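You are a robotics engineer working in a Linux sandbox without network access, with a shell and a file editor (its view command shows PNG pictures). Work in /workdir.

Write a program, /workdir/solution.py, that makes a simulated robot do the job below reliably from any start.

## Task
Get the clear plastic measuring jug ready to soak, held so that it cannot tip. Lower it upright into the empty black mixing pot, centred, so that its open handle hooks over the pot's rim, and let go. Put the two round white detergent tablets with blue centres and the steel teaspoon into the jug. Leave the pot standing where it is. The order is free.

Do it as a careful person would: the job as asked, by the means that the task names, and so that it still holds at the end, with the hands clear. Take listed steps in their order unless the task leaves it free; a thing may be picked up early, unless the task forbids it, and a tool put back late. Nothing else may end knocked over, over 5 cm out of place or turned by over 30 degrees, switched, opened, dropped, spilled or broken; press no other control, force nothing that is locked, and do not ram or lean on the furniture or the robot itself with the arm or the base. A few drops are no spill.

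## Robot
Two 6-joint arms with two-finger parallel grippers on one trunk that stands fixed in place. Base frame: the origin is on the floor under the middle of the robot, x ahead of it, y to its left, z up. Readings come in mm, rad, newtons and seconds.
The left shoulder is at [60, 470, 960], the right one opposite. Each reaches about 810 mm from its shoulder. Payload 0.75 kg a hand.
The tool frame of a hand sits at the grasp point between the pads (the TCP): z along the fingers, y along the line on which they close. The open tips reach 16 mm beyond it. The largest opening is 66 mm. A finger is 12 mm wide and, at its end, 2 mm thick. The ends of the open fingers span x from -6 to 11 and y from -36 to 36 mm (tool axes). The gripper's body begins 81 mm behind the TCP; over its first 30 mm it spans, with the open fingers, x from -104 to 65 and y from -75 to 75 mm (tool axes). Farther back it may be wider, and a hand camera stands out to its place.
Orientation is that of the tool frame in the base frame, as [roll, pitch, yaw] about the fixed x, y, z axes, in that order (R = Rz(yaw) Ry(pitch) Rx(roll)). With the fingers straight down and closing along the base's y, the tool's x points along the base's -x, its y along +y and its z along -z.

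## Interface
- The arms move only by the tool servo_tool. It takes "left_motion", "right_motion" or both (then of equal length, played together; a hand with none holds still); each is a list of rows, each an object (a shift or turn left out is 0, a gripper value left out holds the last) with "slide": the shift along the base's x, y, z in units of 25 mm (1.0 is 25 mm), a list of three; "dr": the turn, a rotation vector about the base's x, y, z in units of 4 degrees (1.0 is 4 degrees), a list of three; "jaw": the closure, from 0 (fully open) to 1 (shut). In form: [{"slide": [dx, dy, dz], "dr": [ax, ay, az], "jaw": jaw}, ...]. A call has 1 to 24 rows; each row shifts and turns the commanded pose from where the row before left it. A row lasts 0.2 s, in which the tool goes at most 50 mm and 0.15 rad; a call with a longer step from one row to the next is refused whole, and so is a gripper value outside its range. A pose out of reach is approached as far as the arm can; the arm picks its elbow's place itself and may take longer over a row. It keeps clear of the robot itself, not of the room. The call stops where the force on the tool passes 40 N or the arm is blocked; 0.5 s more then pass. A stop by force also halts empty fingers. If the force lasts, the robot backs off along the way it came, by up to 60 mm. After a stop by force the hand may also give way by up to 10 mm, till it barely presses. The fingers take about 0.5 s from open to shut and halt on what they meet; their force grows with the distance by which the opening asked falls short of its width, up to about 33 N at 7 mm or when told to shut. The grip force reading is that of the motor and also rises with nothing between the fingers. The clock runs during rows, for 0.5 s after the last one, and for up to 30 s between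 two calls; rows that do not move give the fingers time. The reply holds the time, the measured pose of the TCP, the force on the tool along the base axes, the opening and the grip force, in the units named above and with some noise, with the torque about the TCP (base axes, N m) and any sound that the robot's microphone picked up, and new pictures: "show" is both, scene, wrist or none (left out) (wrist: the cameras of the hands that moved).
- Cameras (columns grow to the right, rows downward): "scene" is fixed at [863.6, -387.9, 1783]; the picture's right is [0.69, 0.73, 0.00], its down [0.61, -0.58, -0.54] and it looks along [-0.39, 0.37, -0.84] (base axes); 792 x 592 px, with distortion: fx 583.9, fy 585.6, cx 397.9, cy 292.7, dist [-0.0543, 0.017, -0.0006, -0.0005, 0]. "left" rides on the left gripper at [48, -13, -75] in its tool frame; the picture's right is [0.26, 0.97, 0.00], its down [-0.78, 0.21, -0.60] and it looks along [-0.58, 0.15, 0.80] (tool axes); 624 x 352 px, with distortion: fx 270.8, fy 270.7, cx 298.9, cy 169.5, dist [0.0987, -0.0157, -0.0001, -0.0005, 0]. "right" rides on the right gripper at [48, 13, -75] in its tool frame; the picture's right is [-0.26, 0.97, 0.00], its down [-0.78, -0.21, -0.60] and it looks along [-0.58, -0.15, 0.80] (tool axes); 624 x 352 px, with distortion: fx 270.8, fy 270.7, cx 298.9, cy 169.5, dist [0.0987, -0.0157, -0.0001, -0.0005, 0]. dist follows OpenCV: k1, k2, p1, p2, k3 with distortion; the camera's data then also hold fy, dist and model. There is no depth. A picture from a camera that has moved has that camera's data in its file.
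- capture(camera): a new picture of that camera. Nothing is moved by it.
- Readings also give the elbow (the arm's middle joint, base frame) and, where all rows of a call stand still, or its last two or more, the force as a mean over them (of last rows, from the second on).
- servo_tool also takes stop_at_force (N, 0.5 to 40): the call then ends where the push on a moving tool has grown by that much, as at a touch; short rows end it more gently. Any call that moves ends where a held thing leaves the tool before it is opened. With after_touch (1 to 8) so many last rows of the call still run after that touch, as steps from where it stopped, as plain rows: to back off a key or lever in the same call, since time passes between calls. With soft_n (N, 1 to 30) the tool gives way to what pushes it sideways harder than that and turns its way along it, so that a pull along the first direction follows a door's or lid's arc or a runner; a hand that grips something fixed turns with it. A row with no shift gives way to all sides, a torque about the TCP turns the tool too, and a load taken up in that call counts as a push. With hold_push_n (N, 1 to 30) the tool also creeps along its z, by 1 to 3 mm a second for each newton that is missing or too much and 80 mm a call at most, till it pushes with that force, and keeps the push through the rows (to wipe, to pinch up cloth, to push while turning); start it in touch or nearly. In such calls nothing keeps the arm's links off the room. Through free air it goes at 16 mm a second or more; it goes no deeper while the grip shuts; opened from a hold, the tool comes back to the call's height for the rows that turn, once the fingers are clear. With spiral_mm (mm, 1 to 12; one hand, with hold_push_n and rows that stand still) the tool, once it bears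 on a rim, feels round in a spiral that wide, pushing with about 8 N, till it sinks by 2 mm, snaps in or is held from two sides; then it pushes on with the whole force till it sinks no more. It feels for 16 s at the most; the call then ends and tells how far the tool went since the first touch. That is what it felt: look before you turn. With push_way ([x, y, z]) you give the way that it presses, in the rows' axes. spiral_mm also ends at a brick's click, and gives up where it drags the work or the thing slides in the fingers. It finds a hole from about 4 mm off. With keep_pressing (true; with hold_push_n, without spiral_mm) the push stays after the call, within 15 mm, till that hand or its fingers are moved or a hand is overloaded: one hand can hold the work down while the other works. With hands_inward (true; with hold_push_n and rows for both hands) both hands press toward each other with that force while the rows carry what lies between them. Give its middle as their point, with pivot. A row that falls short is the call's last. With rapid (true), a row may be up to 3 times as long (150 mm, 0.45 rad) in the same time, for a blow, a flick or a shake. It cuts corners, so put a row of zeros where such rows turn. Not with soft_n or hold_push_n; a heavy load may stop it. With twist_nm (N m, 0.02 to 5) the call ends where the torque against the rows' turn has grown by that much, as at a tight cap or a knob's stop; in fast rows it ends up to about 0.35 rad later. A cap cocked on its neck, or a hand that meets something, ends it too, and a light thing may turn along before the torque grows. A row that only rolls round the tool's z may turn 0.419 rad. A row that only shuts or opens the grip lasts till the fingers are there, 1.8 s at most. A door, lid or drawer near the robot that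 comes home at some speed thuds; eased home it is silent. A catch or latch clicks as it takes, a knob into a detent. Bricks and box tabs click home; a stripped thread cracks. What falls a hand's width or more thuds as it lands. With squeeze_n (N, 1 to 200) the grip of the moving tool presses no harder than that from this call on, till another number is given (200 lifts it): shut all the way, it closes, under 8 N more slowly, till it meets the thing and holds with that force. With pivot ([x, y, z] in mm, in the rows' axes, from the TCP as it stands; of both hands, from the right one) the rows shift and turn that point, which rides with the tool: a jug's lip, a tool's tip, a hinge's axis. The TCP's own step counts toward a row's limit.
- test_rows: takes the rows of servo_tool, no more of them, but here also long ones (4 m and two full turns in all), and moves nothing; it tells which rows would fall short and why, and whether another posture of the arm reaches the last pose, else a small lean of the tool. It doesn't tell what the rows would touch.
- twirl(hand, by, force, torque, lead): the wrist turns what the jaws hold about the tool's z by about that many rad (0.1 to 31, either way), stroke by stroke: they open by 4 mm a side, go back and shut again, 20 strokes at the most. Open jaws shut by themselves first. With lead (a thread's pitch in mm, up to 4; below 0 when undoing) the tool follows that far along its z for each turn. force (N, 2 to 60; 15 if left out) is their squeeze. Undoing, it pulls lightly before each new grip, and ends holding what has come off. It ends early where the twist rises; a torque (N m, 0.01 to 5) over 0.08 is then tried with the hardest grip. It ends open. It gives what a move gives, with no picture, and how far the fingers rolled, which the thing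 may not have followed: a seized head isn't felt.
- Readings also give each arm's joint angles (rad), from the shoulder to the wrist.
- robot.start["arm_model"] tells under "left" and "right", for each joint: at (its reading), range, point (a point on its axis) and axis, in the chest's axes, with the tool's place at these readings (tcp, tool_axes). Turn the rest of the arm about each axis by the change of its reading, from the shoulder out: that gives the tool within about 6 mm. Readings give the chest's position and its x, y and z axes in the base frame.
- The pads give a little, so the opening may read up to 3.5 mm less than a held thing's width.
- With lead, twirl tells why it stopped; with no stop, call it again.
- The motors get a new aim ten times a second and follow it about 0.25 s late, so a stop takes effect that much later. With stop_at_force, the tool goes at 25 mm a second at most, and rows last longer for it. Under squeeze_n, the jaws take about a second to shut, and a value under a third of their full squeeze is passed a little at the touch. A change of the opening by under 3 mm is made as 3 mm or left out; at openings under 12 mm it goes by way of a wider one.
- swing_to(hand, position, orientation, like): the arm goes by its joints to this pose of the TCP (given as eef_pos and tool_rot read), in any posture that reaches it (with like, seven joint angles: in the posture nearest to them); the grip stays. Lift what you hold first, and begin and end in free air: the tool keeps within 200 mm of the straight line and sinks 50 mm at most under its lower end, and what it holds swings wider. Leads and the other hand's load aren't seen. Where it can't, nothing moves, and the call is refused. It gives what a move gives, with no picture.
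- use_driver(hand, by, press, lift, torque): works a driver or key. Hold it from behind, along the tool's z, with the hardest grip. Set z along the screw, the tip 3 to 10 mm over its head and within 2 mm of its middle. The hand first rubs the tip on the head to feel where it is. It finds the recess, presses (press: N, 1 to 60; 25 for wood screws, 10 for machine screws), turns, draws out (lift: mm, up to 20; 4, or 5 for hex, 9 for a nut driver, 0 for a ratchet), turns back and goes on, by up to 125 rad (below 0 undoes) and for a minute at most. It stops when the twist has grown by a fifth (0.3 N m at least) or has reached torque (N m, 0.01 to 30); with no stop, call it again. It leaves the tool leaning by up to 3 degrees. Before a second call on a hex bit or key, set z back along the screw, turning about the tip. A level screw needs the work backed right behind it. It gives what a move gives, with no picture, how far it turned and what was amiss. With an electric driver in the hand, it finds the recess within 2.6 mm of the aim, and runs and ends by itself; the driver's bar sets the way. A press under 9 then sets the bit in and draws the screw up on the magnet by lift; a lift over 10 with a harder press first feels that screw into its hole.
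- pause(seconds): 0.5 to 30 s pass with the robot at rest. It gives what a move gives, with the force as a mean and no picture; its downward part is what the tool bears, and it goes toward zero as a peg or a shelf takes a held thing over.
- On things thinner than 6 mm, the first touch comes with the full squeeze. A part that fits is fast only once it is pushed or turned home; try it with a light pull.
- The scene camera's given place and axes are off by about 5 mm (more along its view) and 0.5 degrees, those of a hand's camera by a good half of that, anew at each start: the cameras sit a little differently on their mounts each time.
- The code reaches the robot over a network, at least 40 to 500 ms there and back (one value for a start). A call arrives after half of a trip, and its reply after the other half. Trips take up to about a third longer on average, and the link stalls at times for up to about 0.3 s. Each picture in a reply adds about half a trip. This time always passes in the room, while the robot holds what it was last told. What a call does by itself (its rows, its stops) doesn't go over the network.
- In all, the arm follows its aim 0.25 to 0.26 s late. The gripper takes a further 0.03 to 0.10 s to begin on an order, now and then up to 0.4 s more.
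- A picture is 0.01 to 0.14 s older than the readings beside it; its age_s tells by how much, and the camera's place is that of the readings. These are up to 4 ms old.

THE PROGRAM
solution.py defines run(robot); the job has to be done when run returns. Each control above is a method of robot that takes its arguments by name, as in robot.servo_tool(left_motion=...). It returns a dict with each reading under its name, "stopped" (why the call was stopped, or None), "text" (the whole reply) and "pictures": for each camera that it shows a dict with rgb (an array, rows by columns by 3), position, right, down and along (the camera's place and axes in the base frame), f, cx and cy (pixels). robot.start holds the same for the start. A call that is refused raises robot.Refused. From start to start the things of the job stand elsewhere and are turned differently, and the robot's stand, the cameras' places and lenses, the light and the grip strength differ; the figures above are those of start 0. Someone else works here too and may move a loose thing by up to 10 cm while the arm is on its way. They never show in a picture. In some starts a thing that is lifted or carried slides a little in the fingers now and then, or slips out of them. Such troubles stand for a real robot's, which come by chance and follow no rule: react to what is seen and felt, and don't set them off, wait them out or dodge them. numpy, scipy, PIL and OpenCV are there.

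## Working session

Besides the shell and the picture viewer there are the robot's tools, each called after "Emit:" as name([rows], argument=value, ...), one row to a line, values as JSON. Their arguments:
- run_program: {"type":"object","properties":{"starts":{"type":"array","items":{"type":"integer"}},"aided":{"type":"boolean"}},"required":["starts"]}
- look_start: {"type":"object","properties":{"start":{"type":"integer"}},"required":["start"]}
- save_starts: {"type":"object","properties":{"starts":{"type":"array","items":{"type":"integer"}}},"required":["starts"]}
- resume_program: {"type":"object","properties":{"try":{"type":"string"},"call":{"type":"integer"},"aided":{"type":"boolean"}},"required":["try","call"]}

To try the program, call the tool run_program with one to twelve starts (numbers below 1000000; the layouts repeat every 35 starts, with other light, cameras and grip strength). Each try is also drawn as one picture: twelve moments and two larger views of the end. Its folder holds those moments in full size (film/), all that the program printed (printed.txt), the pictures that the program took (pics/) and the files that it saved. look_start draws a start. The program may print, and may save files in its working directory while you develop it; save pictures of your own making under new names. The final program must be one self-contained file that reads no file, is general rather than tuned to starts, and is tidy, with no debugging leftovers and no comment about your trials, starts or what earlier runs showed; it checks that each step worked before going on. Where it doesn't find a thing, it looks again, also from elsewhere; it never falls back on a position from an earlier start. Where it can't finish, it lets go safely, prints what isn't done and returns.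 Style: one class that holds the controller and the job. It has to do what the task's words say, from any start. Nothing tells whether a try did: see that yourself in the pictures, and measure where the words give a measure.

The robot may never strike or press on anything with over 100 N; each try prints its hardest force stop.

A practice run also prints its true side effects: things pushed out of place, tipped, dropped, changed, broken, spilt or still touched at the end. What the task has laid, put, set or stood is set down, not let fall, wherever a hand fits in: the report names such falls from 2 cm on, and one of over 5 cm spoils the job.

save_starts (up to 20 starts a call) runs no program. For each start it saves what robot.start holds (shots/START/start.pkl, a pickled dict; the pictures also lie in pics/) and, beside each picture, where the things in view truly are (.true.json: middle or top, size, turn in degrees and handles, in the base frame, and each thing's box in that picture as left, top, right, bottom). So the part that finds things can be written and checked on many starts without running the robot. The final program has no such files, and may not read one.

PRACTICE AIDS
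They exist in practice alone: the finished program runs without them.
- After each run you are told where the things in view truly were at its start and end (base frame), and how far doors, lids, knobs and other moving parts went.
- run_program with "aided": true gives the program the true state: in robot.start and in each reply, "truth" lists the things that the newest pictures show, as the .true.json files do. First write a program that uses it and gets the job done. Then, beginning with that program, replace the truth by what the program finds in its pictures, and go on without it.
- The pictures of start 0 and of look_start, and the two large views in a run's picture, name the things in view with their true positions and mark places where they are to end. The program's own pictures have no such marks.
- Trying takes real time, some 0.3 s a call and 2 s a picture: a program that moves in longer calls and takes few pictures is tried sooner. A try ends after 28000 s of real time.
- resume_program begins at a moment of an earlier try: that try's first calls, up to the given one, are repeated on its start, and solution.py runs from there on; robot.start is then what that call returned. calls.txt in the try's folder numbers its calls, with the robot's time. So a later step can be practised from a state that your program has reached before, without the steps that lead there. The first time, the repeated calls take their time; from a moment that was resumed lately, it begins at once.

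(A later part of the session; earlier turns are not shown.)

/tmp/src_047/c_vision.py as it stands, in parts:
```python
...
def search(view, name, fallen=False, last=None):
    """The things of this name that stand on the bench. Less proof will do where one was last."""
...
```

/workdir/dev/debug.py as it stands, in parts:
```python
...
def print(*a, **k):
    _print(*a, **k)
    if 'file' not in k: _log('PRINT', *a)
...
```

Emit:
run_program(starts=[312,313,314,315,316,317,318,319,320,321,302,305])

```text
start 312: the program ran to its end; ended at 237 s after 131 calls; force stops 0; side effects: none; picture: runs/048_start312/film.png
truly, at the start (base frame, mm): measuring jug middle [482.0, 122.0, 932.0], turned 46.0 degrees; mixing pot middle [416.0, -98.0, 927.0], turned 22.0 degrees; detergent tablet middle [643.0, -163.0, 868.0], turned 45.0 degrees; detergent tablet middle [482.0, -224.0, 868.0], turned 113.0 degrees; teaspoon middle [612.0, -269.0, 867.0], turned 179.0 degrees
truly, at the end (base frame, mm): measuring jug middle [431.0, -86.0, 962.0], turned 33.0 degrees; mixing pot middle [417.0, -98.0, 927.0], turned 22.0 degrees; detergent tablet middle [412.0, -67.0, 914.0], turned -123.0 degrees; teaspoon middle [425.0, -61.0, 963.0], turned 103.0 degrees
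truly, parts that move: front right carcass screw slides from -1 (shut) to 23 (open) mm: 0 at the start, 0 to 0 on the way, 0 at the end; back right carcass screw slides from -1 (shut) to 23 (open) mm: 0 at the start, 0 to 0 on the way, 0 at the end; vice jaw slides from -2 (shut) to 55 (open) mm: -2 at the start, -2 to -2 on the way, -2 at the end; vice handle turns from 0 (shut) to 4900 (open) degrees: 0 at the start, 0 to 0 on the way, 0 at the end; sealant gun rod slides from -1 (shut) to 70 (open) mm: -0 at the start, -0 to -0 on the way, -0 at the end
Done: the jug stands in the pot, with both tablets and the teaspoon in it.

start 313: the program ran to its end; ended at 292 s after 147 calls; force stops 0; side effects: none; picture: runs/048_start313/film.png
truly, at the start (base frame, mm): measuring jug middle [530.0, 231.0, 932.0], turned -38.0 degrees; mixing pot middle [451.0, 1.0, 927.0], turned 142.0 degrees; detergent tablet middle [643.0, -92.0, 868.0], turned 45.0 degrees; detergent tablet middle [551.0, -73.0, 868.0], turned 78.0 degrees; teaspoon middle [557.0, -191.0, 867.0], turned -124.0 degrees
truly, at the end (base frame, mm): measuring jug middle [448.0, -19.0, 963.0], turned -104.0 degrees; mixing pot middle [452.0, -1.0, 927.0], turned 143.0 degrees; detergent tablet middle [445.0, -18.0, 902.0], turned 133.0 degrees; detergent tablet middle [464.0, 20.0, 903.0], turned 129.0 degrees; teaspoon middle [446.0, 10.0, 947.0], turned 28.0 degrees
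truly, parts that move: front right carcass screw slides from -1 (shut) to 23 (open) mm: 0 at the start, 0 to 0 on the way, 0 at the end; back right carcass screw slides from -1 (shut) to 23 (open) mm: 0 at the start, 0 to 0 on the way, 0 at the end; vice jaw slides from -2 (shut) to 55 (open) mm: -2 at the start, -2 to -2 on the way, -2 at the end; vice handle turns from 0 (shut) to 4900 (open) degrees: 0 at the start, 0 to 0 on the way, 0 at the end; sealant gun rod slides from -1 (shut) to 70 (open) mm: -0 at the start, -0 to -0 on the way, -0 at the end
Done: the jug stands in the pot, with both tablets and the teaspoon in it.

start 314: the program ran to its end; ended at 253 s after 143 calls; force stops 0; side effects: none; picture: runs/048_start314/film.png
truly, at the start (base frame, mm): measuring jug middle [510.0, 210.0, 932.0], turned -101.0 degrees; mixing pot middle [322.0, 41.0, 927.0], turned 126.0 degrees; detergent tablet middle [643.0, -92.0, 868.0], turned 45.0 degrees; detergent tablet middle [484.0, -163.0, 868.0], turned 90.0 degrees; teaspoon middle [645.0, -277.0, 867.0], turned 100.0 degrees
truly, at the end (base frame, mm): measuring jug middle [320.0, 25.0, 951.0], turned -102.0 degrees; mixing pot middle [323.0, 41.0, 927.0], turned 128.0 degrees; teaspoon middle [325.0, 43.0, 934.0], turned -128.0 degrees
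truly, parts that move: front right carcass screw slides from -1 (shut) to 23 (open) mm: 0 at the start, 0 to 0 on the way, 0 at the end; front left carcass screw slides from -1 (shut) to 23 (open) mm: 0 at the start, 0 to 0 on the way, 0 at the end; back right carcass screw slides from -1 (shut) to 23 (open) mm: 0 at the start, 0 to 0 on the way, 0 at the end; vice jaw slides from -2 (shut) to 55 (open) mm: -2 at the start, -2 to -2 on the way, -2 at the end; vice handle turns from 0 (shut) to 4900 (open) degrees: 0 at the start, 0 to 0 on the way, 0 at the end; sealant gun rod slides from -1 (shut) to 70 (open) mm: -0 at the start, -0 to -0 on the way, -0 at the end
Done: the jug stands in the pot, with both tablets and the teaspoon in it.

start 315: the program ran to its end; ended at 204 s after 106 calls; force stops 0; side effects: mixing pot tipped; mixing pot on the floor; mixing pot was pushed out of place; picture: runs/048_start315/film.png
truly, at the start (base frame, mm): measuring jug middle [549.0, 142.0, 932.0], turned -129.0 degrees; mixing pot middle [358.0, 16.0, 927.0], turned 127.0 degrees; detergent tablet middle [643.0, -92.0, 868.0], turned 45.0 degrees; detergent tablet middle [519.0, -119.0, 868.0], turned -168.0 degrees; teaspoon middle [635.0, -246.0, 867.0], turned 149.0 degrees
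truly, at the end (base frame, mm): measuring jug middle [542.0, 120.0, 932.0], turned -119.0 degrees; detergent tablet middle [643.0, -92.0, 868.0], turned 45.0 degrees; detergent tablet middle [519.0, -119.0, 868.0], turned -168.0 degrees; teaspoon middle [635.0, -246.0, 867.0], turned 149.0 degrees
truly, parts that move: front right carcass screw slides from -1 (shut) to 23 (open) mm: 0 at the start, 0 to 0 on the way, 0 at the end; back right carcass screw slides from -1 (shut) to 23 (open) mm: 0 at the start, 0 to 0 on the way, 0 at the end; vice jaw slides from -2 (shut) to 55 (open) mm: -2 at the start, -2 to -2 on the way, -2 at the end; vice handle turns from 0 (shut) to 4900 (open) degrees: 0 at the start, 0 to 0 on the way, 0 at the end
Trouble: the pot is not where it was
Not done: the jug is not seen standing upright in the pot; 2 tablet(s) still on the bench; 1 spoon(s) still on the bench

start 316: the program ran to its end; ended at 324 s after 179 calls; force stops 0; side effects: none; picture: runs/048_start316/film.png
truly, at the start (base frame, mm): measuring jug middle [525.0, 89.0, 932.0], turned 136.0 degrees; mixing pot middle [351.0, -61.0, 927.0], turned 6.0 degrees; detergent tablet middle [643.0, -233.0, 868.0], turned 45.0 degrees; detergent tablet middle [575.0, -206.0, 868.0], turned -127.0 degrees; teaspoon middle [721.0, -269.0, 867.0], turned 63.0 degrees
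truly, at the end (base frame, mm): measuring jug middle [339.0, -49.0, 953.0], turned 133.0 degrees; mixing pot middle [351.0, -62.0, 927.0], turned 4.0 degrees; detergent tablet middle [343.0, -85.0, 892.0], turned 97.0 degrees; teaspoon middle [356.0, -42.0, 961.0], turned -103.0 degrees
truly, parts that move: front right carcass screw slides from -1 (shut) to 23 (open) mm: 0 at the start, 0 to 0 on the way, 0 at the end; back right carcass screw slides from -1 (shut) to 23 (open) mm: 0 at the start, 0 to 0 on the way, 0 at the end; vice jaw slides from -2 (shut) to 55 (open) mm: -2 at the start, -2 to -2 on the way, -2 at the end; sealant gun rod slides from -1 (shut) to 70 (open) mm: -0 at the start, -0 to -0 on the way, -0 at the end; sealant gun trigger slides from 0 (shut) to 20 (open) mm: -0 at the start, -0 to -0 on the way, -0 at the end; vice handle turns from 0 (shut) to 4900 (open) degrees: 0 at the start, 0 to 0 on the way, 0 at the end
Trouble: the jug is not where it was
Trouble: the spoon is not where it was
Done: the jug stands in the pot, with both tablets and the teaspoon in it.

start 317: the program ran to its end; ended at 268 s after 136 calls; force stops 0; side effects: none; picture: runs/048_start317/film.png
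truly, at the start (base frame, mm): measuring jug middle [496.0, 189.0, 932.0], turned 20.0 degrees; mixing pot middle [341.0, 35.0, 927.0], turned -67.0 degrees; detergent tablet middle [608.0, -57.0, 868.0], turned 45.0 degrees; detergent tablet middle [433.0, -118.0, 868.0], turned 59.0 degrees; teaspoon middle [515.0, -11.0, 867.0], turned -117.0 degrees; vice handle middle [497.0, -507.0, 777.0], turned to 0.0 degrees (shut 0.0, open 4900.0); vice jaw middle [582.0, -422.0, 813.0], slid to -2.0 (shut -2.0, open 55.0)
truly, at the end (base frame, mm): measuring jug middle [356.0, 48.0, 963.0], turned 49.0 degrees; mixing pot middle [343.0, 35.0, 927.0], turned -66.0 degrees; detergent tablet middle [355.0, 54.0, 902.0], turned 66.0 degrees; detergent tablet middle [323.0, 33.0, 903.0], turned 77.0 degrees; teaspoon middle [346.0, 38.0, 945.0], turned 71.0 degrees; vice handle middle [497.0, -507.0, 777.0], turned to 0.0 degrees (shut 0.0, open 4900.0)
truly, parts that move: vice handle turns from 0 (shut) to 4900 (open) degrees: 0 at the start, 0 to 0 on the way, 0 at the end; vice jaw slides from -2 (shut) to 55 (open) mm: -2 at the start, -2 to -2 on the way, -2 at the end; front right carcass screw slides from -1 (shut) to 23 (open) mm: 0 at the start, 0 to 0 on the way, 0 at the end; back right carcass screw slides from -1 (shut) to 23 (open) mm: 0 at the start, 0 to 0 on the way, 0 at the end; sealant gun rod slides from -1 (shut) to 70 (open) mm: -0 at the start, -0 to -0 on the way, -0 at the end
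Done: the jug stands in the pot, with both tablets and the teaspoon in it.

start 318: the program ran to its end; ended at 278 s after 161 calls; force stops 0; side effects: none; picture: runs/048_start318/film.png
truly, at the start (base frame, mm): measuring jug middle [573.0, 109.0, 932.0], turned 126.0 degrees; mixing pot middle [371.0, 6.0, 927.0], turned -73.0 degrees; detergent tablet middle [643.0, -92.0, 868.0], turned 45.0 degrees; detergent tablet middle [537.0, -183.0, 868.0], turned -122.0 degrees; teaspoon middle [721.0, -241.0, 867.0], turned -29.0 degrees
truly, at the end (base frame, mm): measuring jug middle [359.0, 21.0, 962.0], turned 120.0 degrees; mixing pot middle [368.0, 5.0, 927.0], turned -75.0 degrees; detergent tablet middle [391.0, 21.0, 903.0], turned 124.0 degrees; detergent tablet middle [342.0, 3.0, 901.0], turned 4.0 degrees; teaspoon middle [377.0, 15.0, 967.0], turned 174.0 degrees
truly, parts that move: front right carcass screw slides from -1 (shut) to 23 (open) mm: 0 at the start, 0 to 0 on the way, 0 at the end; back right carcass screw slides from -1 (shut) to 23 (open) mm: 0 at the start, 0 to 0 on the way, 0 at the end; front left carcass screw slides from -1 (shut) to 23 (open) mm: 0 at the start, 0 to 0 on the way, 0 at the end; vice jaw slides from -2 (shut) to 55 (open) mm: -2 at the start, -2 to -2 on the way, -2 at the end; vice handle turns from 0 (shut) to 4900 (open) degrees: 0 at the start, 0 to 0 on the way, 0 at the end; sealant gun rod slides from -1 (shut) to 70 (open) mm: -0 at the start, -0 to -0 on the way, -0 at the end
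Trouble: the tablet is not in the fingers
Done: the jug stands in the pot, with both tablets and the teaspoon in it.

start 319: the program ran to its end; ended at 260 s after 158 calls; force stops 0; side effects: none; picture: runs/048_start319/film.png
truly, at the start (base frame, mm): measuring jug middle [584.0, 136.0, 932.0], turned 130.0 degrees; mixing pot middle [404.0, 38.0, 927.0], turned 75.0 degrees; detergent tablet middle [643.0, -92.0, 868.0], turned 45.0 degrees; detergent tablet middle [569.0, -74.0, 868.0], turned -48.0 degrees; teaspoon middle [570.0, -195.0, 867.0], turned 125.0 degrees
truly, at the end (base frame, mm): measuring jug middle [393.0, 53.0, 952.0], turned 129.0 degrees; mixing pot middle [405.0, 40.0, 927.0], turned 76.0 degrees; detergent tablet middle [391.0, 75.0, 903.0], turned 14.0 degrees; teaspoon middle [404.0, 43.0, 936.0], turned 70.0 degrees
truly, parts that move: front right carcass screw slides from -1 (shut) to 23 (open) mm: 0 at the start, 0 to 0 on the way, 0 at the end; back right carcass screw slides from -1 (shut) to 23 (open) mm: 0 at the start, 0 to 0 on the way, 0 at the end; vice jaw slides from -2 (shut) to 55 (open) mm: -2 at the start, -2 to -2 on the way, -2 at the end; vice handle turns from 0 (shut) to 4900 (open) degrees: 0 at the start, 0 to 0 on the way, 0 at the end; sealant gun rod slides from -1 (shut) to 70 (open) mm: -0 at the start, -0 to -0 on the way, -0 at the end
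Trouble: the jug is not where it was
Done: the jug stands in the pot, with both tablets and the teaspoon in it.

start 320: the program ran to its end; ended at 274 s after 153 calls; force stops 0; side effects: none; picture: runs/048_start320/film.png
truly, at the start (base frame, mm): measuring jug middle [524.0, 85.0, 932.0], turned 51.0 degrees; mixing pot middle [416.0, -116.0, 927.0], turned 48.0 degrees; detergent tablet middle [643.0, -163.0, 868.0], turned 45.0 degrees; detergent tablet middle [514.0, -238.0, 868.0], turned 103.0 degrees; teaspoon middle [731.0, -242.0, 867.0], turned -91.0 degrees
truly, at the end (base frame, mm): measuring jug middle [437.0, -105.0, 963.0], turned 35.0 degrees; mixing pot middle [421.0, -115.0, 927.0], turned 49.0 degrees; detergent tablet middle [448.0, -129.0, 910.0], turned -153.0 degrees; detergent tablet middle [421.0, -110.0, 902.0], turned 174.0 degrees; teaspoon middle [426.0, -107.0, 945.0], turned 15.0 degrees
truly, parts that move: front right carcass screw slides from -1 (shut) to 23 (open) mm: 0 at the start, 0 to 0 on the way, 0 at the end; back right carcass screw slides from -1 (shut) to 23 (open) mm: 0 at the start, 0 to 0 on the way, 0 at the end; vice jaw slides from -2 (shut) to 55 (open) mm: -2 at the start, -2 to -2 on the way, -2 at the end; vice handle turns from 0 (shut) to 4900 (open) degrees: 0 at the start, 0 to 0 on the way, 0 at the end; sealant gun rod slides from -1 (shut) to 70 (open) mm: -0 at the start, -0 to -0 on the way, -0 at the end; sealant gun trigger slides from 0 (shut) to 20 (open) mm: -0 at the start, -0 to -0 on the way, -0 at the end
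Trouble: the spoon is not where it was
Done: the jug stands in the pot, with both tablets and the teaspoon in it.

start 321: the program ran to its end; ended at 340 s after 201 calls; force stops 0; side effects: none; picture: runs/048_start321/film.png
truly, at the start (base frame, mm): measuring jug middle [526.0, 196.0, 932.0], turned 85.0 degrees; mixing pot middle [369.0, 61.0, 927.0], turned -125.0 degrees; detergent tablet middle [643.0, -92.0, 868.0], turned 45.0 degrees; detergent tablet middle [546.0, -137.0, 868.0], turned -58.0 degrees; teaspoon middle [674.0, -267.0, 867.0], turned -43.0 degrees
truly, at the end (base frame, mm): measuring jug middle [373.0, 76.0, 952.0], turned 80.0 degrees; mixing pot middle [369.0, 60.0, 927.0], turned -125.0 degrees; detergent tablet middle [362.0, 35.0, 893.0], turned 110.0 degrees; detergent tablet middle [373.0, 85.0, 890.0], turned -34.0 degrees; teaspoon middle [368.0, 79.0, 941.0], turned -141.0 degrees
truly, parts that move: front right carcass screw slides from -1 (shut) to 23 (open) mm: 0 at the start, 0 to 0 on the way, 0 at the end; back right carcass screw slides from -1 (shut) to 23 (open) mm: 0 at the start, 0 to 0 on the way, 0 at the end; vice jaw slides from -2 (shut) to 55 (open) mm: -2 at the start, -2 to -2 on the way, -2 at the end; vice handle turns from 0 (shut) to 4900 (open) degrees: 0 at the start, 0 to 0 on the way, 0 at the end; sealant gun rod slides from -1 (shut) to 70 (open) mm: -0 at the start, -0 to -0 on the way, -0 at the end
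Trouble: stopped in row 6 (right hand): the held thing left the tool; the commanded pose is now the measured one
Trouble: stopped in row 5 (right hand): the held thing left the tool; the commanded pose is now the measured one
Done: the jug stands in the pot, with both tablets and the teaspoon in it.

start 302: the program ran to its end; ended at 427 s after 214 calls; force stops 0; side effects: none; picture: runs/048_start302/film.png
truly, at the start (base frame, mm): measuring jug middle [518.0, 151.0, 932.0], turned -157.0 degrees; mixing pot middle [458.0, -64.0, 927.0], turned -130.0 degrees; detergent tablet middle [643.0, -163.0, 868.0], turned 45.0 degrees; detergent tablet middle [593.0, -114.0, 868.0], turned 36.0 degrees; teaspoon middle [727.0, -272.0, 867.0], turned -31.0 degrees
truly, at the end (base frame, mm): measuring jug middle [449.0, -77.0, 953.0], turned -128.0 degrees; mixing pot middle [460.0, -63.0, 927.0], turned -130.0 degrees; detergent tablet middle [431.0, -78.0, 903.0], turned 15.0 degrees; teaspoon middle [465.0, -62.0, 933.0], turned -123.0 degrees
truly, parts that move: front right carcass screw slides from -1 (shut) to 23 (open) mm: 0 at the start, 0 to 0 on the way, 0 at the end; back right carcass screw slides from -1 (shut) to 23 (open) mm: 0 at the start, 0 to 0 on the way, 0 at the end; vice jaw slides from -2 (shut) to 55 (open) mm: -2 at the start, -2 to -2 on the way, -2 at the end; sealant gun rod slides from -1 (shut) to 70 (open) mm: -0 at the start, -0 to -0 on the way, -0 at the end; vice handle turns from 0 (shut) to 4900 (open) degrees: 0 at the start, 0 to 0 on the way, 0 at the end; sealant gun trigger slides from 0 (shut) to 20 (open) mm: -0 at the start, -0 to -0 on the way, -0 at the end
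Trouble: the spoon is not where it was
Trouble: the spoon is not where it was
Trouble: the spoon is not where it was
Not done: 1 spoon(s) still on the bench

start 305: the program ran to its end; ended at 277 s after 154 calls; force stops 0; side effects: none; picture: runs/048_start305/film.png
truly, at the start (base frame, mm): measuring jug middle [552.0, 167.0, 932.0], turned -78.0 degrees; mixing pot middle [370.0, 30.0, 927.0], turned 118.0 degrees; detergent tablet middle [643.0, -92.0, 868.0], turned 45.0 degrees; detergent tablet middle [494.0, -139.0, 868.0], turned 107.0 degrees; teaspoon middle [642.0, -229.0, 867.0], turned 7.0 degrees
truly, at the end (base frame, mm): measuring jug middle [372.0, 11.0, 958.0], turned -83.0 degrees; mixing pot middle [370.0, 29.0, 927.0], turned 118.0 degrees; detergent tablet middle [373.0, 29.0, 898.0], turned 44.0 degrees; teaspoon middle [372.0, 53.0, 967.0], turned -76.0 degrees
truly, parts that move: front right carcass screw slides from -1 (shut) to 23 (open) mm: 0 at the start, 0 to 0 on the way, 0 at the end; back right carcass screw slides from -1 (shut) to 23 (open) mm: 0 at the start, 0 to 0 on the way, 0 at the end; vice jaw slides from -2 (shut) to 55 (open) mm: -2 at the start, -2 to -2 on the way, -2 at the end; vice handle turns from 0 (shut) to 4900 (open) degrees: 0 at the start, 0 to 0 on the way, 0 at the end; sealant gun rod slides from -1 (shut) to 70 (open) mm: -0 at the start, -0 to -0 on the way, -0 at the end
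Trouble: the tablet is not where it was
Done: the jug stands in the pot, with both tablets and the teaspoon in it.
```

```bash
cd /workdir && sed -n 1,110p runs/048_start315/log.txt | cut -c1-210
```

```text
   0.0 c0   track o52 d000 q=0.81 [264.4 122.5 1189.6 | 179.4 -0.3 -180.0] moved [ 0.7 -0.  -2.3] [-0.  0.  0.]
   0.0 c0   track o52 d000 q=0.84 [298.5 -467.9 1158.4 | -179.9 -0.4 -179.8] moved [-2.1  2.5  0.3] [-0.   0.   0.1]
   0.0 c0   > survey {}
   0.0 c0     > travel left [299.9 469.9 1160.0 | 180.0 0.0 180.0]
   4.4 c1       at [-1.7 -1.7  9.2] [-1.  -0.7 -0.2] lag [ 1.2  1.2 -6.4  0.7  0.5  0.1] F [12.5 -1.  11.7] w 66.0
   4.4 c1     > look
   4.4 c2     pot [356.6 17.5 859.3 | 0.0 0.0 0.0]
   4.4 c2     jug [557.2 154.1 860.7 | 0.0 0.0 -129.4]
   4.4 c2     tablet [641.4 -91.3 859.9 | 0.0 0.0 0.0]
   4.4 c2     tablet [517.3 -117.3 859.8 | 0.0 0.0 0.0]
   4.4 c2     spoon [633.2 -248.0 859.1 | 0.0 0.0 149.9]
   4.4 c2     seat False
   4.4 c2   > seat_jug
   4.4 c2     > plan_carry
   4.4 c2     > size_up left jug [-44.9 -34.2 130.8 | 175.1 -38.9 135.1]
   4.4 c2       > go_and_look left  300 [559.2 210.5 991.5 | 175.1 -38.9 5.7] 
   4.4 c2         > set_fingers left 66
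   8.0 c3           width 66.0 grip 0.1
   8.0 c3         > travel left [497.6 163.6 1116.3 | 180.0 -40.0 -5.0]
  15.5 c5           at [ 1.6  3.9 -3.3] [2.  1.6 1.2] lag [ 0.1 -1.5 -4.1 -0.7 -0.7 -0.7] F [-13.9  14.   -8.2] w 66.0
  15.5 c5         > look left
  15.5 c6       track jug d006 q=0.78 [551.2 165.1 857.8 | -1.9 -0.0 -129.9] moved [-5.9 11.  -2.9] [ 1.2  1.5 -0.5]
  15.5 c6     > close_in left jug jug [-44.9 -34.2 130.8 | 175.1 -38.9 135.1] 75 41.54251625090798
  15.5 c6       > travel left [511.4 219.8 1049.0 | 176.8 -37.5 4.1]
  18.4 c7         at [ 0.4 -1.8 -3.2] [ 0.4  0.8 -0.2] lag [-0.2 -0.3 -1.9 -0.9 -1.2 -0.5] F [ 16.  -13.3   4.1] w 66.0
  18.4 c7       > look left
  18.4 c8       track jug d008 q=0.74 [553.2 164.4 856.9 | -1.9 0.1 -130.5] moved [ 1.9 -0.7 -0.9] [ 0.1 -0.  -0.6]
  18.4 c8       > glide left [534.2 218.5 1021.6 | 176.9 -37.6 3.5] 12 2.5
  21.9 c10        at [-0.1  0.4  0.6] [-0.2 -0.3 -0. ] lag [ 0.5 -2.2 -3.  -1.  -0.9 -0.8] F [-9.2  5.2  0.9] w 66.0
  21.9 c10      > look left
  21.9 c11      track jug d011 q=0.72 [553.8 164.9 857.6 | -2.1 0.0 -130.8] moved [0.7 0.5 0.7] [ 0.1  0.2 -0.3]
  21.9 c11      > set_fingers left 40
  24.0 c12        width 40.0 grip 0.1
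  24.0 c12    > glide left [560.9 218.0 989.6 | 177.1 -37.4 3.1] 6 2
  27.4 c14      at [-0.4  1.5 -1. ] [ 0.3  0.3 -0.1] lag [ 2.1 -3.8 -2.  -1.1 -1.5 -0.6] F [-16.4  10.7  -2.1] w 40.0
  27.4 c14    > grip left jug [-45.8 -35.5 129.7 | 175.5 -38.6 134.8]
  27.4 c14      > set_fingers left 0 200
  28.7 c15        width 4.4 grip 32.4
  35.6 c17    > post_watcher right pot 
  35.6 c17      > set_fingers right 66
  35.6 c18        TEXT ['heard: thud, thud']
  36.9 c18        width 66.0 grip 0.1
  36.9 c18      > travel right [388.1 -152.0 1152.7 | -171.8 13.8 -60.0]
  41.6 c19        at [-0.9 -0.6 -0.7] [0.1 0.9 0.1] lag [ 0.6  0.4  0.5 -0.  -0.6 -0.1] F [-16.3 -13.4 -14.4] w 66.0
  41.6 c19    > lower_jug left  
  41.6 c19      > jug_from_pot  [1.6 1.7 160.8 | -2.5 0.9 -140.6] 15
  41.6 c19        > look 
  41.6 c20        track pot d020 q=0.24 [358.6 0.6 860.1 | 0.0 0.0 0.0] moved [  2.  -16.8   0.9] [0. 0. 0.]
  41.6 c20        track pot d020 q=0.24 [358.2 -2.3 857.2 | 0.0 0.0 0.0] moved [  1.6 -19.8  -2.1] [0. 0. 0.]
  41.6 c20        > look right
  41.6 c21        track pot d021 q=0.26 [357.1 14.9 862.8 | -4.2 3.7 -0.1] moved [ 0.4 -2.6  3.6] [-4.2  3.7  0. ]
  41.6 c21        track pot d021 q=0.27 [325.8 37.2 871.2 | -0.2 -2.0 0.0] moved [-30.8  19.7  11.9] [-0.2 -2.  -0. ]
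  41.6 c21  PRINT Trouble: the pot is not where it was
  41.6 c21  > make_safe
  41.6 c21    > rise right 70
  46.6 c22    > travel right [299.9 -470.1 1160.0 | 180.0 0.0 180.0]
  51.3 c23      at [-0.3 -0.9  3.6] [-0.2 -1.9 -0.2] lag [ 1.4  0.4 -3.8  0.1  0.5 -0. ] F [11.5  1.  11. ] w 66.0
  51.3 c23    > put_back left
  57.8 c25      > glide left [535.9 202.0 1002.6 | 177.4 -37.1 2.8] 8 4
  62.0 c29        at [ 3.1  2.9 10. ] [-0.6 -1.   0.3] lag [-3.5 -7.4 -9.  -1.2  0.1 -1.1] F [ 6.2 -2.6  9.6] w 2.4
  62.0 c29      > feel_down left [535.9 202.0 988.6 | 177.4 -37.1 2.8] 10 -8 4
  68.5 c36        at [ 3.   0.2 22.9] [-0.6 -1.5 -0. ] lag [ -5.   -6.3 -20.9  -0.4   1.2  -1.2] F [ 5.7 -0.7 14.6] w 2.3
  68.5 c36      > let_go left
  68.5 c36        > set_fingers left 17.3
  69.6 c37          width 17.3 grip 0.2
  69.6 c37    > rise left 70
  71.9 c38    > travel left [299.9 469.9 1160.0 | 180.0 0.0 180.0]
  79.1 c40      at [-4.6 -2.3  5.3] [-2.2 -1.3 -1.3] lag [ 2.9 -2.8 -7.1  0.4  0.1 -0.2] F [11.7 -1.1  8.7] w 17.3
  79.1 c40  > survey {}
  79.1 c40    > look
  79.1 c41    > go_and_look left  400 [299.9 469.9 1160.0 | 180.0 0.0 180.0] 
  79.1 c41      > set_fingers left 66
  82.7 c42        width 66.0 grip 0.1
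  82.7 c42      > travel left [423.8 259.1 1109.5 | -166.1 7.9 147.6]
  85.4 c43        at [ 2.5  0.4 -1.7] [-0.3  0.7 -0.2] lag [ 1.2 -3.1 -5.9  0.7 -0.4 -0. ] F [-15.5   7.5  -9.6] w 66.0
  85.4 c43      > look left
  85.4 c44    > travel left [299.9 469.9 1160.0 | 180.0 0.0 180.0]
  89.3 c45      at [-0.4  1.6  4. ] [-0.4 -1.1 -0.2] lag [ 1.5 -4.2 -8.7  0.9  0.4  0.1] F [13.2 -0.3  9.5] w 66.0
  89.3 c45    > go_and_look right  400 [299.9 -470.1 1160.0 | 180.0 0.0 180.0] 
  89.3 c45      > set_fingers right 66
  90.5 c46        width 66.0 grip 0.0
  90.5 c46      > travel right [420.6 -260.1 1112.5 | 166.1 7.9 -147.6]
  93.3 c47        at [ 3.6  1.3 -2.1] [-0.1  0.5 -0.1] lag [-1.1 -0.5 -2.4  0.1  0.1  0.1] F [-15.9  -6.7 -10.2] w 66.0
  93.3 c47      > look right
  93.3 c48    > travel right [299.9 -470.1 1160.0 | 180.0 0.0 180.0]
  97.3 c49      at [-1.2 -0.5  1.9] [-0.  -0.9  0.1] lag [-0.3 -0.1 -3.7  0.2  0.8 -0. ] F [11.4  1.4  9.7] w 66.0
  97.3 c49    > go_and_look left  400 [299.9 469.9 1160.0 | 180.0 0.0 180.0] 
  97.3 c49      > set_fingers left 66
  98.4 c50        width 66.0 grip 0.1
  98.4 c50      > travel left [345.9 182.9 1122.8 | -156.0 0.0 144.9]
 101.3 c51        at [ 1.5  0.2 -3.6] [0.2 1.2 0.5] lag [ 0.4 -4.3 -6.2  0.8 -0.4 -0.2] F [-14.   10.5 -10.2] w 66.0
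 101.3 c51      > look left
 101.3 c52    > travel left [299.9 469.9 1160.0 | 180.0 0.0 180.0]
 105.8 c53      at [-4.2 -1.3  4. ] [-0.2 -1.1 -0.6] lag [ 3.3 -3.4 -9.   0.9  0.3  0.2] F [11.5 -1.2 11.1] w 66.0
 105.8 c53    > go_and_look right  400 [299.9 -470.1 1160.0 | 180.0 0.0 180.0] 
 105.8 c53      > set_fingers right 66
 106.9 c54        width 66.0 grip 0.1
 106.9 c54      > travel right [343.4 -184.3 1126.3 | 156.0 0.0 -144.9]
 109.8 c55        at [ 0.6 -0.9 -1.5] [ 0.1  0.8 -0.2] lag [-0.7  0.5 -2.6  0.1  0.2  0.2] F [-7.8 -5.5 -4.2] w 66.0
 109.8 c55      > look right
 109.8 c56    > travel right [299.9 -470.1 1160.0 | 180.0 0.0 180.0]
 114.0 c57      at [-5.9  0.4  4.3] [ 0.2 -0.5  0.5] lag [ 3.5  0.2 -5.6 -0.   0.6 -0.2] F [11.4  0.2  8.7] w 66.0
 114.0 c57    > go_and_look left  400 [299.9 469.9 1160.0 | 180.0 0.0 180.0] 
 114.0 c57      > set_fingers left 66
 115.1 c58        width 66.0 grip 0.0
 115.1 c58      > travel left [489.6 292.8 1091.2 | -171.8 13.8 159.0]
 117.8 c59        at [ 0.4  0.7 -5.6] [0.1 0.9 0. ] lag [ 3.1 -3.9 -5.1  0.8 -0.3  0.2] F [-17.6   6.8  -9. ] w 66.0
 117.8 c59      > look left
 117.8 c60    > travel left [299.9 469.9 1160.0 | 180.0 0.0 180.0]
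 121.8 c61      at [-1.6  0.2  5.3] [-0.1 -1.   0.3] lag [ 4.2 -4.  -8.8  0.9  0.3 -0. ] F [12.3 -0.7  8.9] w 66.0
```

View /workdir/runs/048_start315/film.png

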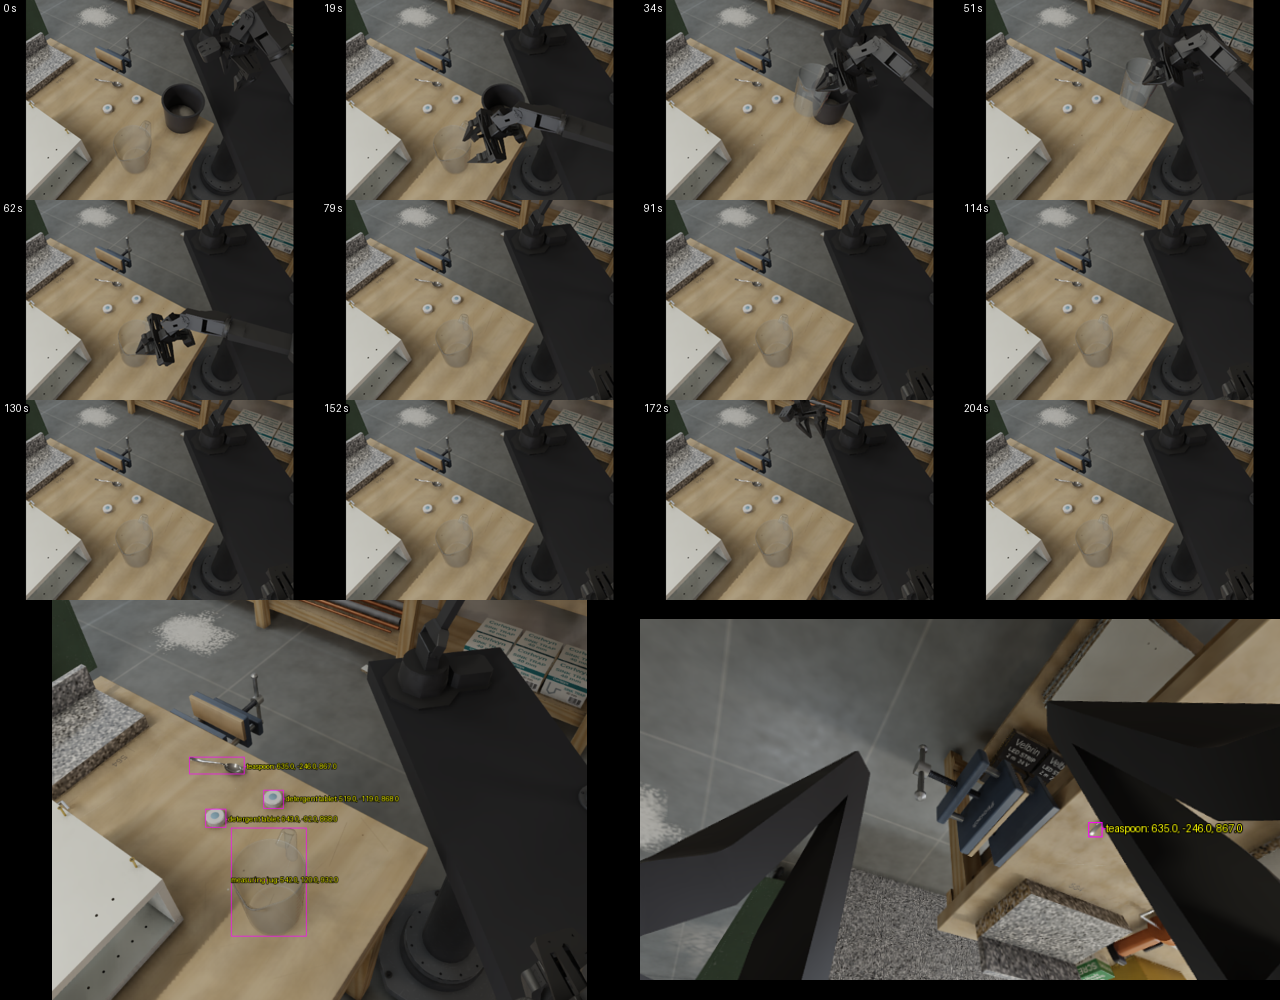

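```bash
cd /workdir && ls runs/048_start315/film runs/048_start315 | head -40; sed -n 14,20p runs/048_start315/calls.txt | cut -c1-250; cat dev/crop.py
```

```text
runs/048_start315:
calls.txt
d000.jpg
d006.jpg
d008.jpg
d011.jpg
d020.jpg
d021.jpg
film
film.png
log.txt
pics
printed.txt
solution.py
t000_1_o52.pkl
t000_2_o52.pkl
t006_3_jug.pkl
t008_4_jug.pkl
t011_5_jug.pkl
t020_6_pot.pkl
t020_7_pot.pkl
t021_8_pot.pkl
t021_9_pot.pkl

runs/048_start315/film:
00_0s.png
01_19s.png
02_34s.png
03_51s.png
04_62s.png
05_79s.png
06_91s.png
07_114s.png
08_130s.png
09_152s.png
10_172s.png
11_204s.png
14 27.4 s servo_tool
15 28.7 s servo_tool
16 34.3 s servo_tool
17 35.6 s servo_tool
18 36.9 s servo_tool
19 41.6 s servo_tool
20 41.8 s capture
"""crop.py out ncol size files...: crops round the green overlay"""
import sys,cv2,numpy as np
out=[]; n=int(sys.argv[2]); S=int(sys.argv[3])
for f in sys.argv[4:]:
    im=cv2.imread(f); g=(im[...,1]>200)&(im[...,0]<70)&(im[...,2]<70); y,x=np.nonzero(g)
    h=int(max(np.ptp(x),np.ptp(y))/2)+25; x,y=(x.min()+x.max())//2,(y.min()+y.max())//2
    p=np.pad(im,((800,800),(800,800),(0,0))); c=cv2.resize(p[y+800-h:y+800+h,x+800-h:x+800+h],(S,S),interpolation=cv2.INTER_CUBIC)
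    cv2.putText(c,f.split('/')[-2][-7:]+' '+f.split('/')[-1][:4],(4,14),0,.5,(0,255,255)); out.append(c)
while len(out)%n: out.append(0*out[0])
cv2.imwrite(sys.argv[1],np.vstack([np.hstack(out[i:i+n]) for i in range(0,len(out),n)]))
```

```bash
cd /workdir && python3 - <<'E'
import cv2,numpy as np
a=cv2.imread('runs/048_start315/film/02_34s.png'); b=cv2.imread('runs/048_start315/film/03_51s.png'); c=cv2.imread('runs/048_start315/film/00_0s.png')
print(a.shape)
h,w=a.shape[:2]
def cr(im): 
    im=im[int(h*.15):int(h*.85),int(w*.3):int(w*.85)]
    im=(255*(im/255.)**0.6).astype(np.uint8)
    return cv2.resize(im,(620,590),interpolation=cv2.INTER_CUBIC)
cv2.imwrite('/tmp/v.png',np.hstack([cr(a),cr(b)]))
E
```

```text
(400, 640, 3)
```

View /tmp/v.png

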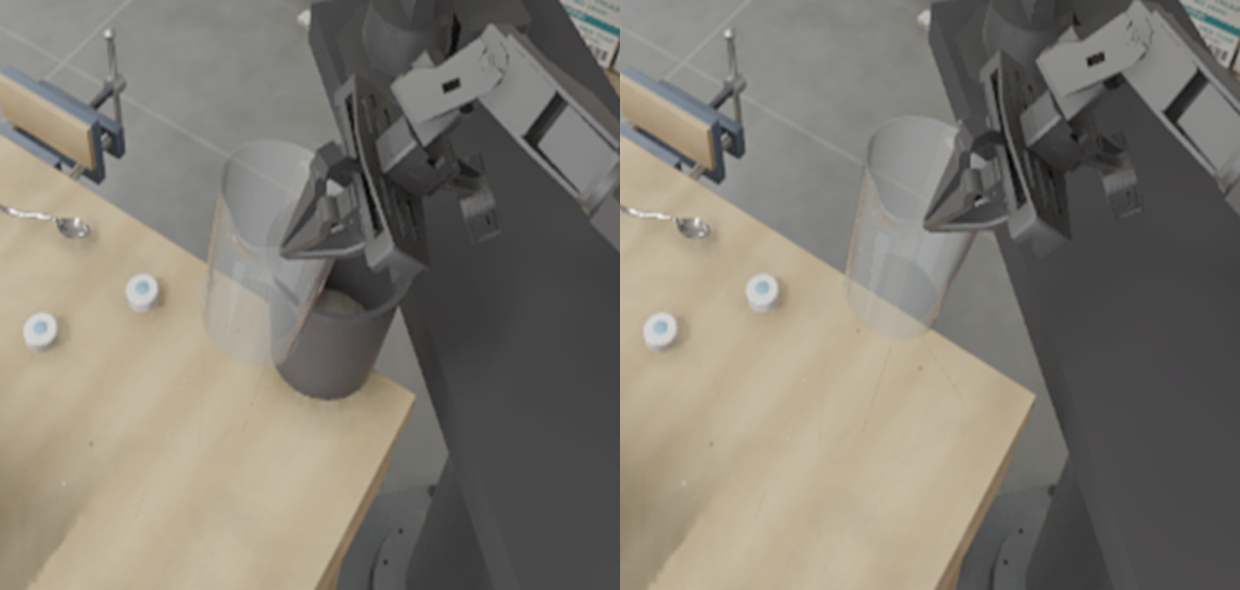

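```bash
cd /workdir && cat > /tmp/slide.py <<'E'
import re,glob,numpy as np
def nums(s): return [float(x) for x in re.findall(r'-?\d+\.?\d*',s)]
rows=[]
for f in sorted(glob.glob('runs/0[2-4]*/log.txt')):
    L=open(f).read().split('\n'); w0=None
    for i,l in enumerate(L):
        if '> grip' in l and 'jug' in l:
            m=re.search(r'width (\S+)',' '.join(L[i:i+4])); w0=float(m.group(1)) if m else None
            g=nums(l[l.index('['):])
        if '> lower_jug' in l and i+1<len(L) and 'jug_from_pot' in L[i+1]:
            e=nums(L[i+1][L[i+1].index('['):])
            s=None;w=None
            for k in L[i+2:i+30]:
                if '=> jug in pot' in k and s is None: s=nums(k[k.index('['):])
                m=re.search(r' w (\S+)$',k)
                if m and s is not None: w=float(m.group(1)); break
                if 'Trouble' in k: break
            if e[2]>120: rows.append((f.split('/')[1],e,s,w0,w,g))
print(len(rows))
dz=[];
for r,e,s,w0,w,g in rows:
    if s is None: print(r,'no sight',w0); continue
    dz.append(s[2]-e[2]); t=np.hypot(s[3],s[4])
    if s[2]<148 or t>7 or (w and abs(w-w0)>.7): print(r,'exp z',e[2],'seen',s[:3],'tilt %.1f'%t,w0,w,'grip z',g[2],g[4])
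print(np.percentile(dz,[0,2,10,50,90,100]))
E
python3 /tmp/slide.py; grep -n "POT_HEIGHT\b.*=\|JUG_HEIGHT\b.*=\|HELD_OPENING" src/[a-d]*.py
```

```text
142
020_start58 exp z 144.0 seen [-6.3, -15.6, 143.0] tilt 3.8 8.8 6.6 grip z 139.1 -57.0
020_start62 no sight 9.9
020_start62 exp z 146.4 seen [-6.3, -20.0, 141.1] tilt 3.3 8.4 4.8 grip z 139.5 -57.0
020_start63 exp z 147.4 seen [5.4, -7.2, 145.5] tilt 1.1 6.2 6.0 grip z 138.6 -53.8
021_start62 exp z 138.2 seen [1.9, -1.6, 146.5] tilt 2.3 5.1 5.1 grip z 139.8 -50.7
021_start66 exp z 152.9 seen [-1.3, -4.2, 147.9] tilt 1.1 5.4 4.8 grip z 140.0 -41.6
021_start71 exp z 160.3 seen [-0.4, -12.8, 160.4] tilt 3.2 5.1 4.2 grip z 138.8 -47.9
021_start77 exp z 148.9 seen [-7.4, -18.6, 149.3] tilt 4.9 7.0 3.8 grip z 139.0 -53.7
022_start80 exp z 150.6 seen [0.4, -15.9, 146.8] tilt 2.6 8.1 6.3 grip z 138.5 -57.1
022_start81 exp z 161.9 seen [29.9, 5.3, 162.3] tilt 8.9 8.5 3.9 grip z 137.5 -53.7
023_start80 exp z 155.5 seen [6.0, -23.1, 152.0] tilt 5.6 8.1 6.0 grip z 138.5 -56.8
023_start81 exp z 166.9 seen [3.9, 5.3, 169.2] tilt 3.1 8.5 7.0 grip z 137.1 -53.9
023_start83 exp z 157.5 seen [1.2, -5.7, 161.0] tilt 3.0 4.8 3.4 grip z 139.0 -53.8
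023_start86 exp z 154.7 seen [32.4, 13.8, 155.7] tilt 3.0 3.9 3.1 grip z 142.5 -35.9
024_start88 exp z 159.7 seen [6.2, -17.5, 160.0] tilt 4.9 6.2 3.5 grip z 137.8 -57.0
024_start92 exp z 149.6 seen [1.9, -26.1, 162.3] tilt 7.9 6.8 3.8 grip z 138.8 -57.0
024_start93 exp z 150.6 seen [-13.7, -20.2, 142.7] tilt 7.1 7.1 4.1 grip z 139.0 -53.6
024_start97 exp z 159.0 seen [27.1, -23.8, 156.9] tilt 11.0 7.0 3.8 grip z 137.2 -56.9
026_start103 exp z 160.2 seen [15.5, -3.6, 156.7] tilt 0.9 6.4 5.6 grip z 138.1 -54.1
026_start110 exp z 143.8 seen [4.2, 6.6, 144.4] tilt 4.3 8.4 None grip z 138.4 -57.0
026_start110 exp z 143.6 seen [3.7, 3.6, 144.3] tilt 4.6 7.2 None grip z 137.8 -56.5
026_start110 exp z 142.3 seen [-1.1, 7.2, 143.7] tilt 4.5 7.6 None grip z 138.1 -56.8
026_start110 exp z 141.3 seen [23.5, 1.7, 139.8] tilt 9.4 8.7 None grip z 139.4 -57.0
026_start110 exp z 142.4 seen [14.0, 2.9, 143.5] tilt 7.6 9.1 None grip z 137.8 -57.1
026_start110 exp z 147.0 seen [24.8, 2.3, 147.4] tilt 9.8 9.9 None grip z 137.7 -56.8
026_start110 exp z 150.5 seen [-1.1, -0.7, 147.2] tilt 4.6 6.8 None grip z 139.6 -57.0
026_start110 exp z 142.7 seen [2.7, 0.4, 146.4] tilt 6.0 8.7 None grip z 138.8 -57.0
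026_start110 exp z 148.8 seen [3.1, -6.9, 148.5] tilt 7.2 6.1 None grip z 138.1 -56.6
026_start110 exp z 148.1 seen [-6.2, 7.7, 145.3] tilt 3.1 6.1 None grip z 139.2 -56.7
026_start110 exp z 150.9 seen [-10.9, -3.8, 146.1] tilt 8.4 6.1 None grip z 139.6 -56.6
028_start110 exp z 144.3 seen [24.1, 0.6, 142.6] tilt 9.2 9.1 None grip z 137.5 -56.9
028_start110 exp z 141.7 seen [8.7, 16.5, 141.8] tilt 5.7 9.1 None grip z 138.5 -56.7
028_start110 exp z 142.6 seen [12.9, 1.7, 143.6] tilt 7.4 9.1 None grip z 139.3 -56.7
028_start110 exp z 147.9 seen [10.0, 5.9, 150.1] tilt 7.8 10.3 None grip z 138.7 -57.0
028_start110 exp z 136.6 seen [-2.9, -16.4, 135.8] tilt 11.7 9.5 None grip z 140.5 -56.8
028_start110 exp z 148.2 seen [-3.2, -9.1, 143.6] tilt 6.6 8.0 None grip z 139.3 -56.9
028_start110 exp z 146.0 seen [-4.5, 3.5, 146.4] tilt 4.2 8.0 None grip z 138.8 -56.8
028_start123 exp z 158.2 seen [30.4, -21.7, 161.4] tilt 11.0 8.8 3.8 grip z 138.0 -56.7
028_start124 exp z 159.1 seen [-5.1, -4.7, 157.9] tilt 3.1 7.3 6.4 grip z 138.2 -53.7
028_start127 exp z 151.0 seen [2.8, -24.7, 164.7] tilt 8.2 6.5 3.5 grip z 138.7 -56.9
028_start128 exp z 136.9 seen [-7.3, -15.9, 134.3] tilt 5.0 9.4 6.2 grip z 140.2 -56.9
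028_start137 exp z 159.7 seen [11.9, 4.0, 162.9] tilt 4.1 7.6 6.8 grip z 138.7 -53.6
028_start151 exp z 166.2 seen [11.7, 8.0, 166.2] tilt 4.2 7.4 6.4 grip z 139.7 -53.9
029_start129 exp z 157.4 seen [15.7, -1.0, 152.9] tilt 5.0 4.5 3.1 grip z 137.0 -48.0
029_start132 exp z 152.1 seen [8.7, -18.5, 149.6] tilt 8.6 7.1 3.5 grip z 137.6 -56.9
029_start135 exp z 157.2 seen [14.0, -9.4, 158.2] tilt 6.4 6.3 5.6 grip z 132.0 -39.2
029_start136 exp z 155.1 seen [-1.5, -8.9, 151.1] tilt 2.3 5.9 3.6 grip z 139.3 -54.0
029_start138 exp z 157.6 seen [18.1, -8.3, 150.0] tilt 5.5 7.2 4.2 grip z 138.4 -57.1
029_start139 exp z 157.3 seen [5.8, -9.0, 159.8] tilt 4.1 4.9 4.1 grip z 129.6 -38.9
032_start147 exp z 154.1 seen [16.4, -11.5, 152.3] tilt 7.2 7.1 4.3 grip z 139.2 -56.8
032_start148 exp z 154.7 seen [-0.1, -14.4, 160.8] tilt 3.7 5.5 4.3 grip z 133.2 -41.5
032_start180 exp z 157.0 seen [15.0, 22.7, 154.9] tilt 5.3 8.6 5.1 grip z 140.3 -57.0
032_start186 exp z 163.9 seen [24.6, 12.6, 164.3] tilt 9.5 7.2 3.8 grip z 138.9 -53.7
032_start187 exp z 164.9 seen [8.0, 8.1, 147.5] tilt 0.9 5.5 3.6 grip z 129.6 -39.2
032_start197 exp z 154.7 seen [28.0, 5.9, 150.6] tilt 7.3 8.2 4.3 grip z 140.1 -57.1
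032_start215 exp z 156.6 seen [18.3, 15.2, 153.5] tilt 7.2 9.2 4.8 grip z 139.7 -56.5
044_start302 exp z 153.0 seen [32.7, 3.1, 148.8] tilt 8.4 8.1 4.0 grip z 139.8 -56.9
044_start303 exp z 154.4 seen [-8.9, -5.1, 156.1] tilt 1.3 7.8 3.6 grip z 139.6 -56.9
044_start304 exp z 152.6 seen [7.3, 7.4, 151.0] tilt 1.0 4.2 3.4 grip z 140.4 -50.9
044_start306 exp z 158.3 seen [4.8, -2.7, 159.1] tilt 2.2 6.2 5.1 grip z 137.0 -48.0
044_start307 exp z 152.3 seen [13.6, -26.7, 147.0] tilt 9.5 6.2 2.7 grip z 138.0 -56.2
044_start308 exp z 151.3 seen [21.0, -6.9, 145.4] tilt 6.3 7.3 5.9 grip z 138.5 -56.6
044_start309 exp z 155.4 seen [36.4, 4.8, 146.0] tilt 8.6 4.4 2.6 grip z 130.5 -35.7
048_start302 exp z 158.6 seen [4.5, -24.1, 169.5] tilt 9.1 7.5 4.8 grip z 140.6 -56.7
048_start312 exp z 163.4 seen [27.1, -1.3, 163.6] tilt 5.2 6.4 4.9 grip z 139.8 -50.7
048_start313 exp z 152.1 seen [10.8, 2.8, 149.1] tilt 2.5 9.2 6.9 grip z 139.0 -57.0
048_start315 no sight 4.4
048_start318 exp z 154.7 seen [31.2, -5.3, 155.0] tilt 8.8 4.4 3.1 grip z 130.5 -39.1
048_start320 exp z 161.1 seen [9.1, 10.0, 158.0] tilt 4.1 7.6 4.6 grip z 138.9 -56.9
[-17.4    -7.666  -4.51    0.35    4.9    16.5  ]
src/b_shapes.py:97:JUG_HEIGHT, POT_HEIGHT = 145.0, 135.0
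src/d_arm.py:106:HELD_OPENING = {'jug': (1.0, 14), 'tablet': (12, 44), 'spoon': (0.5, 16)}
```

```bash
cd /workdir && grep -n "PRINT\|spoon \[\|> survey\|> pick_up\|> put_in" runs/048_start302/log.txt | cut -c1-170 | tail -32
```

```text
148: 125.3 c71    spoon [732.2 -259.5 859.5 | 0.0 0.0 -32.0]
160: 136.4 c74  > pick_up right tablet [-4.7 -8.2 16.4 | 180.0 -39.0 60.0]
186: 157.4 c85  > put_in_jug right
214: 182.4 c96  > pick_up right spoon [-8.3 -3.4 18.4 | 153.4 36.9 163.3]
215: 182.4 c96    > size_up right spoon [-8.3 -3.4 18.4 | 153.4 36.9 163.3]
226: 188.1 c99    > close_in right spoon spoon [-8.3 -3.4 18.4 | 153.4 36.9 163.3] 60 30.109682792361692
249: 214.2 c120   > grip right spoon [-8.3 -3.4 18.4 | 153.4 36.9 163.3]
252: 217.5 c122 > put_in_jug right
278: 239.4 c133 > survey {}
286: 244.5 c135   spoon [659.2 -429.3 860.2 | 0.0 0.0 136.0]
297: 254.4 c138 > pick_up right tablet [-1.0 -5.9 19.2 | -180.0 48.0 -100.0]
323: 286.2 c151 > put_in_jug right
350: 308.6 c161 > pick_up right spoon [11.9 -0.0 13.9 | 180.0 -35.0 180.0]
351: 308.6 c161   > size_up right spoon [11.9 -0.0 13.9 | 180.0 -35.0 180.0]
362: 315.1 c164   > close_in right spoon spoon [11.9 -0.0 13.9 | 180.0 -35.0 180.0] 60 26.0
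372: 318.3 c166 PRINT Trouble: the spoon is not where it was
377: 327.0 c168 > survey {}
383: 327.0 c169 > survey {'tablet': 0, 'spoon': 1}
388: 327.0 c170   spoon [659.1 -429.3 860.1 | 0.0 0.0 136.0]
399: 337.4 c173 > pick_up right spoon [6.9 -0.0 17.4 | 180.0 40.0 -0.0]
400: 337.4 c173   > size_up right spoon [6.9 -0.0 17.4 | 180.0 40.0 -0.0]
413: 343.1 c176 PRINT Trouble: the spoon is not where it was
418: 351.0 c178 > survey {}
424: 351.0 c179 > survey {'tablet': 0, 'spoon': 1}
429: 351.0 c180   spoon [659.3 -429.4 860.2 | 0.0 0.0 136.0]
440: 360.7 c183 > pick_up right spoon [6.9 -0.0 17.4 | 180.0 40.0 -0.0]
441: 360.7 c183   > size_up right spoon [6.9 -0.0 17.4 | 180.0 40.0 -0.0]
454: 366.5 c186 PRINT Trouble: the spoon is not where it was
459: 374.4 c188 > survey {}
465: 374.4 c189 > survey {'tablet': 0, 'spoon': 1}
525: 423.3 c213   spoon [784.2 -70.9 859.3 | 0.0 0.0 125.3]
532: 427.2 c214 PRINT Not done: 1 spoon(s) still on the bench
```

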